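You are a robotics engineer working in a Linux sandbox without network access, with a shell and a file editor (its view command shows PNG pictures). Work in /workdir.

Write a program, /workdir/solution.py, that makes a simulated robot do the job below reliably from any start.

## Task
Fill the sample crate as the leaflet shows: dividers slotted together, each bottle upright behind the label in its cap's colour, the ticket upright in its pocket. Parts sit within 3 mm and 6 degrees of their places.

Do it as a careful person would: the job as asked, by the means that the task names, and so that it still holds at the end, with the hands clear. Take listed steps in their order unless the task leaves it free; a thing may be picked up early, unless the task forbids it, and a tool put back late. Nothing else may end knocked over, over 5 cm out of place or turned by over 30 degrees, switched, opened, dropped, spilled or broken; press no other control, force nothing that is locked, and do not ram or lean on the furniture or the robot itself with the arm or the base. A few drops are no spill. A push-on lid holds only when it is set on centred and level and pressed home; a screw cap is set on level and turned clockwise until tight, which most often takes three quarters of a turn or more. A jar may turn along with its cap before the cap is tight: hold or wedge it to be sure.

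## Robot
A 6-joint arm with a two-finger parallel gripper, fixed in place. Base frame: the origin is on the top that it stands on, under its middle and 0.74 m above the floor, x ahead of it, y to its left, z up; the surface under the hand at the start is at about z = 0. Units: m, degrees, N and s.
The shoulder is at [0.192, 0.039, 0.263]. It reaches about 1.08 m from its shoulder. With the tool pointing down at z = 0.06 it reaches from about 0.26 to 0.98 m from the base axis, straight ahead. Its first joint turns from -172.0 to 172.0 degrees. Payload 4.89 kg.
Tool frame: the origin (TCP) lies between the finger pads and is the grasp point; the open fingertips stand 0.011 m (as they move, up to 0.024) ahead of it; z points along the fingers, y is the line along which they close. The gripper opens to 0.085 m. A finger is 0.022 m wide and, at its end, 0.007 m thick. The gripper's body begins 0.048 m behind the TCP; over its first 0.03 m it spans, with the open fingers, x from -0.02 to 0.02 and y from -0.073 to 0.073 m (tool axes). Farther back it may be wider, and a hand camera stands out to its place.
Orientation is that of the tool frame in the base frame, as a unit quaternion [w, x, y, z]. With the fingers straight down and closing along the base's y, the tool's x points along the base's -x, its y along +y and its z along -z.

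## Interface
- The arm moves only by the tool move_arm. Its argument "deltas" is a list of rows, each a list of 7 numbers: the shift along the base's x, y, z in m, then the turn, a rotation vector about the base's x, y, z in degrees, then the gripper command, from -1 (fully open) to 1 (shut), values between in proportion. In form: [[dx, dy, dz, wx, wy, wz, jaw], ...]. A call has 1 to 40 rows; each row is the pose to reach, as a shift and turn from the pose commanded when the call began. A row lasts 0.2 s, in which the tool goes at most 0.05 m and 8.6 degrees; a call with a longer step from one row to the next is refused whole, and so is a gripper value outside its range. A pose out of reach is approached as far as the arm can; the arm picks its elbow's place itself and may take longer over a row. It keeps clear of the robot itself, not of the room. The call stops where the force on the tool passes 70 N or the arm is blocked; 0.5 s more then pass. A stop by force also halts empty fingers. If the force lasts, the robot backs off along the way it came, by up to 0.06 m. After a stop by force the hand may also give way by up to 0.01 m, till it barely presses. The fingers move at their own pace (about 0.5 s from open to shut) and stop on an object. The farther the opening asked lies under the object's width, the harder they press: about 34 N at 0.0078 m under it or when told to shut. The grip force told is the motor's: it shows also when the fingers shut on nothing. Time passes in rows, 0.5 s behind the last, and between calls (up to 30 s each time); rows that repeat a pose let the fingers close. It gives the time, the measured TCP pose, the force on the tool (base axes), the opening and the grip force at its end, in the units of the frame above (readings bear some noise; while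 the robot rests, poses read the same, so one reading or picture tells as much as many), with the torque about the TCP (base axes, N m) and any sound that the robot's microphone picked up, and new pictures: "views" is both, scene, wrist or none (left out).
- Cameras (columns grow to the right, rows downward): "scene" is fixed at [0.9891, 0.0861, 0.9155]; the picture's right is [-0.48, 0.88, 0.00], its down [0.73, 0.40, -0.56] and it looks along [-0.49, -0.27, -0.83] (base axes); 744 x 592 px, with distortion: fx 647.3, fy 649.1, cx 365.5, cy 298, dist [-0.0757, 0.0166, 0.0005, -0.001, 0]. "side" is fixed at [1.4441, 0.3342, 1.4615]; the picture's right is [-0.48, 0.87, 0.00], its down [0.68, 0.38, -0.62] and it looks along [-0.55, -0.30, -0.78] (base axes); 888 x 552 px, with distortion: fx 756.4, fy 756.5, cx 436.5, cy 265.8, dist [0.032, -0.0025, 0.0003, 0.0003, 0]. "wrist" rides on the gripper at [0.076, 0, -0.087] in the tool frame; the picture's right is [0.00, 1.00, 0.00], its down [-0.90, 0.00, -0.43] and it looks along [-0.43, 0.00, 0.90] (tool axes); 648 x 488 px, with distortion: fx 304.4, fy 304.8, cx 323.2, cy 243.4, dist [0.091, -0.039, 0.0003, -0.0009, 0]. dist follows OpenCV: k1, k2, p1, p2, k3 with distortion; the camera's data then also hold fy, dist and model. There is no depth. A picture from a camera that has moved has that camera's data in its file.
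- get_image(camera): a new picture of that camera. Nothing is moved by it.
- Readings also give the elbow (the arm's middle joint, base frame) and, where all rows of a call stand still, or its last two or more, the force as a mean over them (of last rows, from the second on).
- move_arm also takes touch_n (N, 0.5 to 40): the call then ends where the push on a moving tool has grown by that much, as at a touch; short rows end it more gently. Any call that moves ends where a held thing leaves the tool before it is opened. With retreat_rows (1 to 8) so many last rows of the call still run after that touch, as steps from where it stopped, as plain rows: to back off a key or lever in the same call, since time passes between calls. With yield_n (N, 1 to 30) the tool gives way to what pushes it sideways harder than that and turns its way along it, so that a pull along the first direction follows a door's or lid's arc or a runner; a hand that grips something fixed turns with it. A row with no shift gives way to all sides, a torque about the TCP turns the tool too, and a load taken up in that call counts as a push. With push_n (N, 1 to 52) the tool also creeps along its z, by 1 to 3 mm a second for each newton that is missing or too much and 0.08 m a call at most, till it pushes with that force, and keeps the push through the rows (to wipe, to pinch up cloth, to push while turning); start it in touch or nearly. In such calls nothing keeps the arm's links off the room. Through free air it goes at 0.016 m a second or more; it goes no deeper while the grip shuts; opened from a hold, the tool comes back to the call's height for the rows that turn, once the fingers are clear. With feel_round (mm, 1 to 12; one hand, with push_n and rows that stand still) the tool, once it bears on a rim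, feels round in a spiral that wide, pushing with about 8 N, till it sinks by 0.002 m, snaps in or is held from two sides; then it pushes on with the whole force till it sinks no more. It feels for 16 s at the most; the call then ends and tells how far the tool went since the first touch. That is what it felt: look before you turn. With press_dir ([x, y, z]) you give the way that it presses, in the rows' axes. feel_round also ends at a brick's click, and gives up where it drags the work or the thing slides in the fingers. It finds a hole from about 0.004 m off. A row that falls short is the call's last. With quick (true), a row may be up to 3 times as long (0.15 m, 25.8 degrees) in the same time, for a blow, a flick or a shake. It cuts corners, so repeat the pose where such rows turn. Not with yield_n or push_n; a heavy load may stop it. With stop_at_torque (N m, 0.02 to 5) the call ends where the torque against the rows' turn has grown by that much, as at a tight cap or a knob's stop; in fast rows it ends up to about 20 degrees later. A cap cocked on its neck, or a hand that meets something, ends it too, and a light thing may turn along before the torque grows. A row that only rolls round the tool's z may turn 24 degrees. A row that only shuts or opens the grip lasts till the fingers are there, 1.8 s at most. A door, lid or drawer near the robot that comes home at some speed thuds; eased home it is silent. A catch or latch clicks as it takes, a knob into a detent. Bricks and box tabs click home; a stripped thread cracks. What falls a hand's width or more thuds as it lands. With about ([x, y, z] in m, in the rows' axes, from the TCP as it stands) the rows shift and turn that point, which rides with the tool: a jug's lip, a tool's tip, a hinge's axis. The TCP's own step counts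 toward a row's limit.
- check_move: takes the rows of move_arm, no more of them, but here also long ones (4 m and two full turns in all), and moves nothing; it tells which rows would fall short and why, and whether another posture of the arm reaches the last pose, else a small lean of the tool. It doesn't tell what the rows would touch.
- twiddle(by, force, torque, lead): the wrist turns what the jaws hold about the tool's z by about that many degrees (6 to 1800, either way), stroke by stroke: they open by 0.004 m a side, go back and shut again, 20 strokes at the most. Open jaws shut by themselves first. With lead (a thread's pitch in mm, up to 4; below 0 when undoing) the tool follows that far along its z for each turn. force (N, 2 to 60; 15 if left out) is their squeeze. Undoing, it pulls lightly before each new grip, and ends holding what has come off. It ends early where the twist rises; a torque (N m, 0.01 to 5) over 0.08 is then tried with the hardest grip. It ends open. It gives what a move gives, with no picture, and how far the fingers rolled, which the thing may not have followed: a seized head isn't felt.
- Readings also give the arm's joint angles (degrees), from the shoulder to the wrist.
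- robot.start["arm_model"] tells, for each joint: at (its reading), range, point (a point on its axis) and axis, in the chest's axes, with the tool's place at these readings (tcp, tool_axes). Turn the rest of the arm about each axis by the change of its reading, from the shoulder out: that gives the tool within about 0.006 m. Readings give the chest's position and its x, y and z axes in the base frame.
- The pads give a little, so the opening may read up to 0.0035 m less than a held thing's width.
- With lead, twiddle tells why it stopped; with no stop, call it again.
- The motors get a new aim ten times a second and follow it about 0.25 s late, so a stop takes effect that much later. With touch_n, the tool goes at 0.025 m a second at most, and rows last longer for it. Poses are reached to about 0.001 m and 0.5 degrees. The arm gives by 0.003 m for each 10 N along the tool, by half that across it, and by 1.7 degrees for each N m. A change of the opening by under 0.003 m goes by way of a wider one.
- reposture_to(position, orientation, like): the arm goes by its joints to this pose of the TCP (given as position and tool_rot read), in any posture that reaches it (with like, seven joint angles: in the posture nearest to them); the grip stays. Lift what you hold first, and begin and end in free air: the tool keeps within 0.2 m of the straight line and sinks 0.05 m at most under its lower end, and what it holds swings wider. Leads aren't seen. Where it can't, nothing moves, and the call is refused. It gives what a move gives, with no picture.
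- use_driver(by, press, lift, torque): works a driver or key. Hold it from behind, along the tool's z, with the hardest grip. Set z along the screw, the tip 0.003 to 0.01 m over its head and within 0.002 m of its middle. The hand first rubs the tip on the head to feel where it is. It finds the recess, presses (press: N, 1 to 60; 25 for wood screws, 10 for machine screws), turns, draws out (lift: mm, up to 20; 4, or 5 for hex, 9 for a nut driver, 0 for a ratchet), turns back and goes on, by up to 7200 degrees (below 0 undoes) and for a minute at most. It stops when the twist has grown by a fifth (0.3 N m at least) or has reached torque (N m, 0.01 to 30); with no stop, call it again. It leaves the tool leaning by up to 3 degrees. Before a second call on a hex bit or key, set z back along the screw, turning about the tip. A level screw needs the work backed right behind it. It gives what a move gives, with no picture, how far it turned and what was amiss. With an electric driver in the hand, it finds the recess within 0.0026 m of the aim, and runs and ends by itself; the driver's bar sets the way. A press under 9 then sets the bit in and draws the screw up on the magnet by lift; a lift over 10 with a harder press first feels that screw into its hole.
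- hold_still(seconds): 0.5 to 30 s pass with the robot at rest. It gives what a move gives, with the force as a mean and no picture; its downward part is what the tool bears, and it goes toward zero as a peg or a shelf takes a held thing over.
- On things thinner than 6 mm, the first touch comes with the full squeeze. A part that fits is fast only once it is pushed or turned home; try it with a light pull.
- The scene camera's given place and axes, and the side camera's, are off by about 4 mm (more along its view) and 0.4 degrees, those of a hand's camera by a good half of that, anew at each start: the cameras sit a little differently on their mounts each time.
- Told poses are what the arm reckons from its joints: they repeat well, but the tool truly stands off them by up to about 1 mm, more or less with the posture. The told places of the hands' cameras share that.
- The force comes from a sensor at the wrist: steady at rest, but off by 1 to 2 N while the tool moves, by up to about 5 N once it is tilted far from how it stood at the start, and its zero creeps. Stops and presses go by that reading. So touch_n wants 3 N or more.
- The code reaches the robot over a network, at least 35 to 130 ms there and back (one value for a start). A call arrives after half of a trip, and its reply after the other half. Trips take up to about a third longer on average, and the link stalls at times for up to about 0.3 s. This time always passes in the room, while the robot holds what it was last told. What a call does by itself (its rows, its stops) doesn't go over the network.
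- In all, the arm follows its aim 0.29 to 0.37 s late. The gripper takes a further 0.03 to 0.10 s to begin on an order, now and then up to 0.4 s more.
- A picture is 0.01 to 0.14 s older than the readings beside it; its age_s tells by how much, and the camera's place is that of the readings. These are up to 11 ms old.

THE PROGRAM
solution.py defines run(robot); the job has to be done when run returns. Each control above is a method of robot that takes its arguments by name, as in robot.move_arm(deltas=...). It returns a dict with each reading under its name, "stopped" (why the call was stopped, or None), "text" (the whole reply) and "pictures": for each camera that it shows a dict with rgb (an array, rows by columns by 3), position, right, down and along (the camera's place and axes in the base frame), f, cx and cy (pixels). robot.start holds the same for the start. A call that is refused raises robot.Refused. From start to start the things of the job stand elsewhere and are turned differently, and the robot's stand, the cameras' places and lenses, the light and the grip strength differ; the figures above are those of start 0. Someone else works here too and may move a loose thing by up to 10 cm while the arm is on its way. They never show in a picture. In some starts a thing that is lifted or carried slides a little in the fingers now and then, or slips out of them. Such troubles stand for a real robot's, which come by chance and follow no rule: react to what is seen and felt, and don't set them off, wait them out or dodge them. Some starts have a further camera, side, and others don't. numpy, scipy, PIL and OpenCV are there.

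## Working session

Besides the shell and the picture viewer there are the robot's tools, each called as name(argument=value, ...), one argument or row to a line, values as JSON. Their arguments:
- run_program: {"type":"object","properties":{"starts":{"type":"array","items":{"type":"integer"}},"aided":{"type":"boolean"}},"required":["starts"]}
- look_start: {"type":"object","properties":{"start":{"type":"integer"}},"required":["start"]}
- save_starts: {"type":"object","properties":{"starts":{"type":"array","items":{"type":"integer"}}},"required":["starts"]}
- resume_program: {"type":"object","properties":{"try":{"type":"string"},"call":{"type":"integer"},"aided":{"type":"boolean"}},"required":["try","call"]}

Start 0 reads:
time: 0.0
position: [0.3486, -0.5104, 0.2468]
tool_rot: [0.0, 0.0, 1.0, 0.001]
contact_force: [0.0, 0.0, 0.0]
torque: [0.0, 0.0, 0.0]
finger_gap: 0.0851
grasp_force: 0.1
joint angles: [-73.7, 16.8, 0.0, 100.6, 117.4, 90.0, -73.8]
elbow: [0.1009, -0.1161, 0.6699]
chest position: [-0.0, 0.0, 0.2631]
chest axes: [[1.0, 0.0, 0.0], [0.0, 1.0, 0.0], [0.0, 0.0, 1.0]]
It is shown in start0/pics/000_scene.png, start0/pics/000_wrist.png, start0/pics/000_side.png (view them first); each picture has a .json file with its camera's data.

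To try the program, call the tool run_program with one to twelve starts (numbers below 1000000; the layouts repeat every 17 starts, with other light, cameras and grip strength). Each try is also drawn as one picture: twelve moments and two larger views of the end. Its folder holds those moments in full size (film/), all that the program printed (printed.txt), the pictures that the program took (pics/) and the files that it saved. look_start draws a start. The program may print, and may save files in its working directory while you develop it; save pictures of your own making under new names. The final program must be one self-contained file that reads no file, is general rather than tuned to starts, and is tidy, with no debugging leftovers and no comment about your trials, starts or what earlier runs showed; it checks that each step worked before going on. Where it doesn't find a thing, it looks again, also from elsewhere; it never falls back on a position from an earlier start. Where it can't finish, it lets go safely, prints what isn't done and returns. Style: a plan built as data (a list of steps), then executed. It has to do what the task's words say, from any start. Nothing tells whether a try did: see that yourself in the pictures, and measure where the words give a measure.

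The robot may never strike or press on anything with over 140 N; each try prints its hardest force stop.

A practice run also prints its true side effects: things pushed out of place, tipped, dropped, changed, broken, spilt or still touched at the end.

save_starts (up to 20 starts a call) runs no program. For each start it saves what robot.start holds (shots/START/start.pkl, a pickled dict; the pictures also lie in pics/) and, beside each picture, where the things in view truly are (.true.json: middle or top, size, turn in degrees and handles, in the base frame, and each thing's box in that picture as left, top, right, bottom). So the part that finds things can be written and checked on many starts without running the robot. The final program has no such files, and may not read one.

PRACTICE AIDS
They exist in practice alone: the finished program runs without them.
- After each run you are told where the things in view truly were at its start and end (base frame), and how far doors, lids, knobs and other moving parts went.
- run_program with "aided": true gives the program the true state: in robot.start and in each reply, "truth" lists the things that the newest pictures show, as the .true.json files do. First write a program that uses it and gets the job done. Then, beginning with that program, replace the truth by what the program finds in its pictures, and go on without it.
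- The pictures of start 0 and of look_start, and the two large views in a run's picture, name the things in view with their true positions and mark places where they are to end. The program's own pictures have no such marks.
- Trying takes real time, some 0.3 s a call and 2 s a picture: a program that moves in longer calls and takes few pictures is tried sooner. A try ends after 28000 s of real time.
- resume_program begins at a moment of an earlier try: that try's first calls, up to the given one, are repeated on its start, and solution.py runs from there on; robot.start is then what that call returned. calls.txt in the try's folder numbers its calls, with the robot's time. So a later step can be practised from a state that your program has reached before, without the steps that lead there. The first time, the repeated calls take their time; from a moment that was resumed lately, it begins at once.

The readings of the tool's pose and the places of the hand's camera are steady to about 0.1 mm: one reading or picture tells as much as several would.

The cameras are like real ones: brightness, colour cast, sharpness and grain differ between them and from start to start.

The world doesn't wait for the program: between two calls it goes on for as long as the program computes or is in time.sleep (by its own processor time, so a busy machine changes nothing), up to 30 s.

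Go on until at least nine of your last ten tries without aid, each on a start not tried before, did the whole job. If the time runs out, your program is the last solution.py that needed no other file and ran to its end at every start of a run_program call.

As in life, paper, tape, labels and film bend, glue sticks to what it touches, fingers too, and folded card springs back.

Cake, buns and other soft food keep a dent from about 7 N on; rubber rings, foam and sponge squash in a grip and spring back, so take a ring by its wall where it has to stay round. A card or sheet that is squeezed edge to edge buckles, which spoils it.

```bash
cd /workdir; ls -laR . | head -50; for f in start0/pics/*.json; do echo $f; cat $f; echo; done; nproc; free -g; python3 -V
```

```text
.:
total 16
drwxr-xr-x  4 agent agent 4096 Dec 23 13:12 .
drwxr-xr-x 22 root  root  4096 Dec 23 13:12 ..
drwxr-xr-x  2 agent agent 4096 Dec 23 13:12 pics
drwxr-xr-x  3 agent agent 4096 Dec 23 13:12 start0

./pics:
total 8
drwxr-xr-x 2 agent agent 4096 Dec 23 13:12 .
drwxr-xr-x 4 agent agent 4096 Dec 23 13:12 ..

./start0:
total 12
drwxr-xr-x 3 agent agent 4096 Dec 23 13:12 .
drwxr-xr-x 4 agent agent 4096 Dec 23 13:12 ..
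drwxr-xr-x 2 agent agent 4096 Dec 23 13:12 pics

./start0/pics:
total 1544
drwxr-xr-x 2 agent agent   4096 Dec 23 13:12 .
drwxr-xr-x 3 agent agent   4096 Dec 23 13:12 ..
-rw-r--r-- 1 agent agent    276 Jan  1  1970 000_scene.json
-rw-r--r-- 1 agent agent 573492 Jan  1  1970 000_scene.png
-rw-r--r-- 1 agent agent    272 Jan  1  1970 000_side.json
-rw-r--r-- 1 agent agent 585868 Jan  1  1970 000_side.png
-rw-r--r-- 1 agent agent    272 Jan  1  1970 000_wrist.json
-rw-r--r-- 1 agent agent 392581 Jan  1  1970 000_wrist.png
start0/pics/000_scene.json
{"position": [0.9891, 0.0861, 0.9155], "right": [-0.4808, 0.8768, 0.0], "down": [0.7263, 0.3983, -0.5602], "along": [-0.4912, -0.2694, -0.8283], "f": 647.3, "cx": 365.5, "cy": 298.0, "fy": 649.1, "dist": [-0.0757, 0.0166, 0.0005, -0.001, 0], "model": "radial", "age_s": 0.078}
start0/pics/000_side.json
{"position": [1.4441, 0.3342, 1.4615], "right": [-0.485, 0.8745, 0.0], "down": [0.6831, 0.3789, -0.6243], "along": [-0.546, -0.3028, -0.7812], "f": 756.4, "cx": 436.5, "cy": 265.8, "fy": 756.5, "dist": [0.032, -0.0025, 0.0003, 0.0003, 0], "model": "radial", "age_s": 0.11}
start0/pics/000_wrist.json
{"position": [0.273, -0.5101, 0.3331], "right": [-0.0008, 1.0, 0.0004], "down": [0.9026, 0.0006, 0.4306], "along": [0.4306, 0.0007, -0.9026], "f": 304.4, "cx": 323.2, "cy": 243.4, "fy": 304.8, "dist": [0.091, -0.039, 0.0003, -0.0009, 0], "model": "radial", "age_s": 0.018}
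2
               total        used        free      shared  buff/cache   available
Mem:               3           0           3           0           0           3
Swap:              0           0           0
Python 3.13.15
```

View /workdir/start0/pics/000_scene.png

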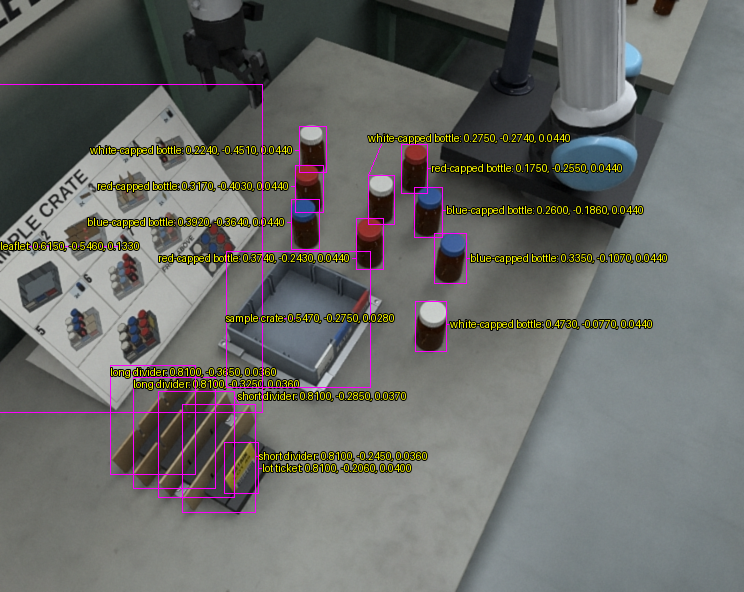

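View /workdir/start0/pics/000_wrist.png

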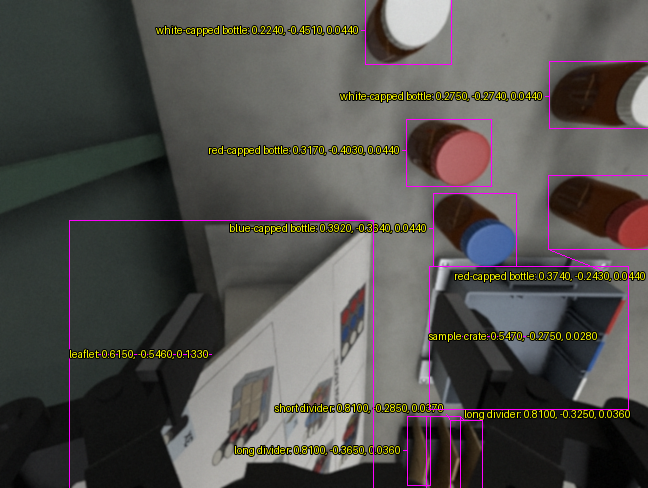

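View /workdir/start0/pics/000_side.png

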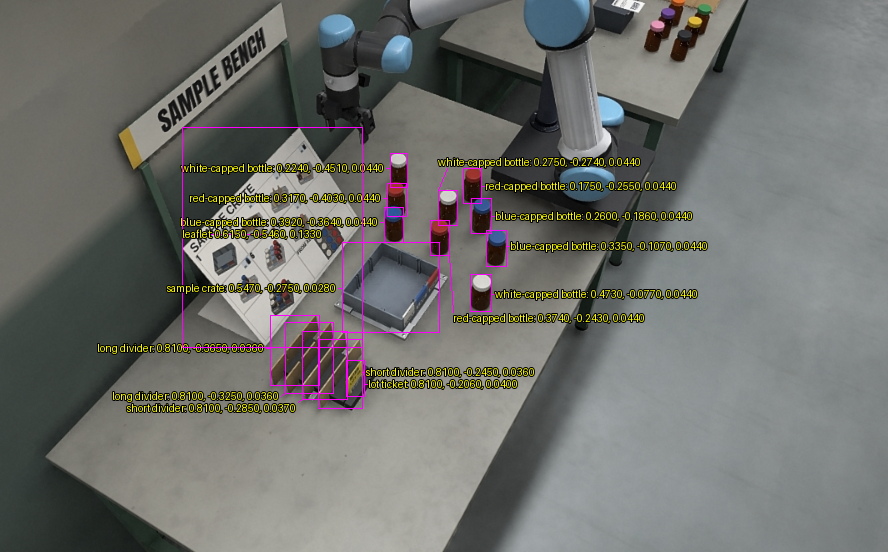

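save_starts(
  starts=[0,1,2,3,4,5,6,7,8,9,10,11,12,13,14,15,16],
)

```text
shots/0: start.pkl, pics/000_scene.true.json, pics/000_wrist.true.json, pics/000_side.true.json
shots/1: start.pkl, pics/000_scene.true.json, pics/000_wrist.true.json, pics/000_side.true.json
shots/2: start.pkl, pics/000_scene.true.json, pics/000_wrist.true.json, pics/000_side.true.json
shots/3: start.pkl, pics/000_scene.true.json, pics/000_wrist.true.json, pics/000_side.true.json
shots/4: start.pkl, pics/000_scene.true.json, pics/000_wrist.true.json, pics/000_side.true.json
shots/5: start.pkl, pics/000_scene.true.json, pics/000_wrist.true.json, pics/000_side.true.json
shots/6: start.pkl, pics/000_scene.true.json, pics/000_wrist.true.json, pics/000_side.true.json
shots/7: start.pkl, pics/000_scene.true.json, pics/000_wrist.true.json, pics/000_side.true.json
shots/8: start.pkl, pics/000_scene.true.json, pics/000_wrist.true.json, pics/000_side.true.json
shots/9: start.pkl, pics/000_scene.true.json, pics/000_wrist.true.json, pics/000_side.true.json
shots/10: start.pkl, pics/000_scene.true.json, pics/000_wrist.true.json, pics/000_side.true.json
shots/11: start.pkl, pics/000_scene.true.json, pics/000_wrist.true.json, pics/000_side.true.json
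shots/12: start.pkl, pics/000_scene.true.json, pics/000_wrist.true.json, pics/000_side.true.json
shots/13: start.pkl, pics/000_scene.true.json, pics/000_wrist.true.json, pics/000_side.true.json
shots/14: start.pkl, pics/000_scene.true.json, pics/000_wrist.true.json, pics/000_side.true.json
shots/15: start.pkl, pics/000_scene.true.json, pics/000_wrist.true.json, pics/000_side.true.json
shots/16: start.pkl, pics/000_scene.true.json, pics/000_wrist.true.json, pics/000_side.true.json
```

```bash
cd /workdir; ls shots/0 shots/0/pics; cat shots/0/pics/000_scene.true.json; echo; python3 -c "
import pickle
d=pickle.load(open('shots/0/start.pkl','rb'))
for k,v in d.items():
    if k=='pictures':
        for c,p in v.items(): print(c,{a:(b if a!='rgb' else b.shape) for a,b in p.items()})
    else: print(k,v)
"; python3 -c "import cv2,scipy,numpy;print(cv2.__version__,scipy.__version__,numpy.__version__)"; pip list 2>/dev/null
```

```text
shots/0:
pics
start.pkl

shots/0/pics:
000_scene.json
000_scene.png
000_scene.true.json
000_side.json
000_side.png
000_side.true.json
000_wrist.json
000_wrist.png
000_wrist.true.json
{"time_s": 0.0, "things": [{"name": "long divider", "centre": [0.81, -0.325, 0.036], "size": [0.167, 0.003, 0.062], "yaw": -180.0, "tilt": 0, "foot_top_z": [0.005, 0.067], "box": [133, 377, 215, 488]}, {"name": "short divider", "centre": [0.81, -0.245, 0.036], "size": [0.155, 0.003, 0.062], "yaw": -180.0, "tilt": 0, "foot_top_z": [0.005, 0.067], "box": [182, 404, 255, 512]}, {"name": "long divider", "centre": [0.81, -0.365, 0.036], "size": [0.167, 0.003, 0.062], "yaw": -180.0, "tilt": 0, "foot_top_z": [0.005, 0.067], "box": [110, 365, 195, 474]}, {"name": "short divider", "centre": [0.81, -0.285, 0.037], "size": [0.155, 0.003, 0.062], "yaw": 180.0, "tilt": 0, "foot_top_z":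 [0.006, 0.068], "box": [158, 391, 234, 497]}, {"name": "lot ticket", "centre": [0.81, -0.206, 0.04], "size": [0.06, 0.002, 0.07], "yaw": -180.0, "tilt": 3, "foot_top_z": [0.005, 0.075], "box": [224, 442, 258, 493]}, {"name": "white-capped bottle", "centre": [0.275, -0.274, 0.044], "size": [0.047, 0.047, 0.088], "yaw": -20.0, "tilt": 0, "foot_top_z": [0.0, 0.088], "box": [368, 175, 394, 224]}, {"name": "white-capped bottle", "centre": [0.473, -0.077, 0.044], "size": [0.047, 0.047, 0.088], "yaw": 149.0, "tilt": 0, "foot_top_z": [0.0, 0.088], "box": [415, 301, 446, 351]}, {"name": "white-capped bottle", "centre": [0.224, -0.451, 0.044], "size": [0.047, 0.047, 0.088], "yaw": 104.0, "tilt": 0, "foot_top_z": [0.0, 0.088], "box": [299, 126, 326, 172]}, {"name": "blue-capped bottle", "centre": [0.335, -0.107, 0.044], "size": [0.047, 0.047, 0.088], "yaw": -100.0, "tilt": 0, "foot_top_z": [0.0, 0.088], "box": [434, 233, 466, 283]}, {"name": "blue-capped bottle", "centre": [0.392, -0.364, 0.044], "size": [0.047, 0.047, 0.088], "yaw": 64.0, "tilt": 0, "foot_top_z": [0.0, 0.088], "box": [291, 199, 319, 249]}, {"name": "blue-capped bottle", "centre": [0.26, -0.186, 0.044], "size": [0.047, 0.047, 0.088], "yaw": -129.0, "tilt": 0, "foot_top_z": [0.0, 0.088], "box": [414, 187, 442, 237]}, {"name": "red-capped bottle", "centre": [0.374, -0.243, 0.044], "size": [0.047, 0.047, 0.088], "yaw": -88.0, "tilt": 0, "foot_top_z": [0.0, 0.088], "box": [356, 218, 383, 269]}, {"name": "red-capped bottle", "centre": [0.317, -0.403, 0.044], "size": [0.047, 0.047, 0.088], "yaw": 88.0, "tilt": 0, "foot_top_z": [0.0, 0.088], "box": [295, 165, 323, 212]}, {"name": "red-capped bottle", "centre": [0.175, -0.255, 0.044], "size": [0.047, 0.047, 0.088], "yaw": -7.0, "tilt": 0, "foot_top_z": [0.0, 0.088], "box":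 [401, 144, 427, 193]}, {"name": "leaflet", "centre": [0.615, -0.546, 0.133], "size": [0.42, 0.193, 0.265], "yaw": -178.0, "tilt": 0, "foot_top_z": [0.0, 0.265], "box": [-23, 84, 262, 412]}, {"name": "sample crate", "centre": [0.547, -0.275, 0.028], "size": [0.183, 0.164, 0.056], "yaw": -180.0, "tilt": 0, "foot_top_z": [0.0, 0.056], "box": [226, 251, 370, 387]}]}
stopped None
text time: 0.0
position: [0.3486, -0.5104, 0.2468]
tool_rot: [0.0, 0.0, 1.0, 0.001]
contact_force: [0.0, 0.0, 0.0]
torque: [0.0, 0.0, 0.0]
finger_gap: 0.0851
grasp_force: 0.1
joint angles: [-73.7, 16.8, 0.0, 100.6, 117.4, 90.0, -73.8]
elbow: [0.1009, -0.1161, 0.6699]
chest position: [-0.0, 0.0, 0.2631]
chest axes: [[1.0, 0.0, 0.0], [0.0, 1.0, 0.0], [0.0, 0.0, 1.0]]
time 0.0
position [0.3486, -0.5104, 0.2468]
tool_rot [0.0, 0.0, 1.0, 0.001]
contact_force [0.0, 0.0, 0.0]
torque [0.0, 0.0, 0.0]
finger_gap 0.0851
grasp_force 0.1
joint angles [-73.7, 16.8, 0.0, 100.6, 117.4, 90.0, -73.8]
elbow [0.1009, -0.1161, 0.6699]
chest position [-0.0, 0.0, 0.2631]
chest axes [[1.0, 0.0, 0.0], [0.0, 1.0, 0.0], [0.0, 0.0, 1.0]]
scene {'position': array([0.9891, 0.0861, 0.9155]), 'right': array([-0.4808,  0.8768,  0.    ]), 'down': array([ 0.7263,  0.3983, -0.5602]), 'along': array([-0.4912, -0.2694, -0.8283]), 'f': 647.3, 'cx': 365.5, 'cy': 298.0, 'fy': 649.1, 'dist': array([-0.0757,  0.0166,  0.0005, -0.001 ,  0.    ]), 'model': 'radial', 'age_s': 0.078, 'rgb': (592, 744, 3)}
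wrist {'position': array([ 0.273 , -0.5101,  0.3331]), 'right': array([-8.e-04,  1.e+00,  4.e-04]), 'down': array([9.026e-01, 6.000e-04, 4.306e-01]), 'along': array([ 4.306e-01,  7.000e-04, -9.026e-01]), 'f': 304.4, 'cx': 323.2, 'cy': 243.4, 'fy': 304.8, 'dist': array([ 0.091 , -0.039 ,  0.0003, -0.0009,  0.    ]), 'model': 'radial', 'age_s': 0.018, 'rgb': (488, 648, 3)}
side {'position': array([1.4441, 0.3342, 1.4615]), 'right': array([-0.485 ,  0.8745,  0.    ]), 'down': array([ 0.6831,  0.3789, -0.6243]), 'along': array([-0.546 , -0.3028, -0.7812]), 'f': 756.4, 'cx': 436.5, 'cy': 265.8, 'fy': 756.5, 'dist': array([ 0.032 , -0.0025,  0.0003,  0.0003,  0.    ]), 'model': 'radial', 'age_s': 0.11, 'rgb': (552, 888, 3)}
arm_model {'at': [-73.72, 16.85, 0.0, 100.62, 117.43, 89.96, -73.77], 'range': [[-170.0, 170.0], [-95.0, 112.0], [0.0, 0.0], [2.0, 164.0], [-66.0, 273.0], [-170.0, 170.0], [-175.0, 175.0]], 'point': [[0.06, 0.0, 0.0], [0.1925, 0.0387, 0.0], [0.1925, 0.0387, 0.0], [0.1013, -0.1163, 0.4068], [0.1988, -0.4501, 0.2259], [0.3207, -0.4145, 0.2259], [0.3488, -0.5104, 0.1259]], 'axis': [[0.0, 0.0, 1.0], [0.9599, 0.2804, 0.0], [0.0, 0.0, 0.0], [0.9599, 0.2804, 0.0], [-0.9599, -0.2804, 0.0], [-0.2804, 0.9599, 0.0007], [0.0004, 0.0009, -1.0]], 'slides': [False, False, False, False, False, False, False], 'tcp': [0.3488, -0.5103, -0.0162], 'tool_axes': [[-1.0, -0.0009, -0.0004], [-0.0009, 1.0, 0.0009], [0.0004, 0.0009, -1.0]]}
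4.12.0 1.16.1 2.3.5
```

```bash
cd /workdir; mkdir -p dev v; cat > dev/mont.py <<'E'
import cv2,numpy as np,pickle
for g,rng in enumerate([range(0,6),range(6,12),range(12,17)]):
    ims=[]
    for s in rng:
        d=pickle.load(open(f'shots/{s}/start.pkl','rb'))
        im=d['pictures']['scene']['rgb'][:,:,::-1].copy()
        print(s,d['position'],d['tool_rot'],{c:(p['rgb'].shape[:2],np.round(p['position'],2).tolist(),p['f']) for c,p in d['pictures'].items()})
        im=cv2.resize(im,(660,525)); cv2.putText(im,str(s),(10,30),0,1,(0,255,255),2); ims.append(im)
    while len(ims)<6: ims.append(ims[0]*0)
    cv2.imwrite(f'v/m{g}.png',np.vstack([np.hstack(ims[:3]),np.hstack(ims[3:])]))
E
python3 dev/mont.py
```

```text
0 [0.3486, -0.5104, 0.2468] [0.0, 0.0, 1.0, 0.001] {'scene': ((592, 744), [0.99, 0.09, 0.92], 647.3), 'wrist': ((488, 648), [0.27, -0.51, 0.33], 304.4), 'side': ((552, 888), [1.44, 0.33, 1.46], 756.4)}
1 [-0.0762, -0.7723, 0.2825] [0.0, 0.0, 1.0, 0.0] {'scene': ((592, 744), [-0.06, -1.22, 0.77], 651.9), 'wrist': ((488, 648), [-0.15, -0.77, 0.37], 304.4), 'side': ((552, 888), [-0.27, -1.76, 1.25], 756.4)}
2 [0.5226, -0.3695, 0.327] [0.0, 0.0, 1.0, 0.0] {'scene': ((592, 744), [1.05, 0.26, 0.84], 629.7), 'wrist': ((488, 648), [0.45, -0.37, 0.41], 304.4), 'side': ((552, 888), [1.38, 0.55, 1.45], 756.4)}
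3 [0.2586, 0.5277, 0.2897] [0.0, 0.001, 1.0, 0.0] {'scene': ((592, 744), [0.68, 0.94, 0.83], 659.3), 'wrist': ((488, 648), [0.18, 0.53, 0.38], 304.4), 'side': ((552, 888), [0.85, 1.45, 1.35], 756.4)}
4 [0.5174, -0.185, 0.2475] [0.0, -0.001, 1.0, -0.001] {'scene': ((592, 744), [1.2, 0.12, 0.76], 657.8), 'wrist': ((488, 648), [0.44, -0.19, 0.33], 304.4), 'side': ((552, 888), [1.73, 0.34, 1.23], 756.4)}
5 [0.2796, -0.5503, 0.3008] [0.0, 0.0, 1.0, 0.0] {'scene': ((592, 744), [1.49, 0.21, 1.03], 742.9), 'wrist': ((488, 648), [0.2, -0.55, 0.39], 304.4), 'side': ((552, 888), [2.18, 0.48, 1.55], 756.4)}
6 [0.5298, -0.3364, 0.3528] [0.0, 0.0, 1.0, 0.0] {'scene': ((592, 744), [1.03, 0.11, 0.86], 720.9), 'wrist': ((488, 648), [0.45, -0.34, 0.44], 304.4), 'side': ((552, 888), [1.47, 0.37, 1.41], 756.4)}
7 [0.3471, -0.4712, 0.3171] [0.0, -0.001, 1.0, 0.0] {'scene': ((592, 744), [1.05, -0.02, 0.91], 616.6), 'wrist': ((488, 648), [0.27, -0.47, 0.4], 304.4), 'side': ((552, 888), [1.33, 0.44, 1.5], 756.4)}
8 [0.4555, 0.0085, 0.2941] [0.0, 0.0, 1.0, 0.0] {'scene': ((592, 744), [0.89, -1.49, 1.27], 742.9), 'wrist': ((488, 648), [0.38, 0.01, 0.38], 304.4), 'side': ((552, 888), [0.72, -0.94, 0.78], 596.3)}
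9 [0.4482, -0.3067, 0.3248] [0.0, 0.0, 1.0, 0.0] {'scene': ((592, 744), [-0.05, -1.28, 0.71], 631.6), 'wrist': ((488, 648), [0.37, -0.31, 0.41], 304.4), 'side': ((552, 888), [-0.7, -1.62, 1.13], 756.4)}
10 [0.5308, -0.0365, 0.266] [0.0, 0.0, 1.0, 0.001] {'scene': ((592, 744), [1.06, 0.24, 0.83], 645.7), 'wrist': ((488, 648), [0.45, -0.04, 0.35], 304.4), 'side': ((552, 888), [1.48, 0.58, 1.35], 756.4)}
11 [0.4253, 0.095, 0.3042] [-0.001, 0.0, 1.0, 0.0] {'scene': ((592, 744), [1.14, 0.1, 0.82], 673.5), 'wrist': ((488, 648), [0.35, 0.09, 0.39], 304.4), 'side': ((552, 888), [1.6, 0.34, 1.37], 756.4)}
12 [0.3221, -0.3936, 0.2615] [0.0, 0.0, 1.0, 0.001] {'scene': ((592, 744), [-0.57, -1.33, 1.47], 742.9), 'wrist': ((488, 648), [0.25, -0.39, 0.35], 304.4), 'side': ((552, 888), [-0.23, -0.99, 0.89], 638.8)}
13 [0.4415, -0.2493, 0.2548] [0.0, 0.0, 1.0, 0.0] {'scene': ((592, 744), [-0.06, -1.15, 0.87], 591.9), 'wrist': ((488, 648), [0.37, -0.25, 0.34], 304.4), 'side': ((552, 888), [-0.38, -1.92, 1.01], 756.4)}
14 [0.4896, 0.1125, 0.3115] [0.0, 0.0, 1.0, 0.0] {'scene': ((592, 744), [1.24, 0.06, 0.77], 635.7), 'wrist': ((488, 648), [0.41, 0.11, 0.4], 304.4), 'side': ((552, 888), [1.79, 0.24, 1.24], 756.4)}
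15 [0.5175, -0.0126, 0.3186] [0.0, 0.0, 1.0, 0.0] {'scene': ((592, 744), [1.09, 0.31, 0.81], 642.3), 'wrist': ((488, 648), [0.44, -0.01, 0.4], 304.4), 'side': ((552, 888), [-0.17, -0.02, 0.74], 625.9)}
16 [0.4363, -0.0019, 0.3053] [0.001, 0.0, 1.0, 0.0] {'scene': ((592, 744), [0.58, -0.87, 0.89], 622.9), 'wrist': ((488, 648), [0.36, -0.0, 0.39], 304.4), 'side': ((552, 888), [-0.06, -0.35, 0.89], 756.4)}
```

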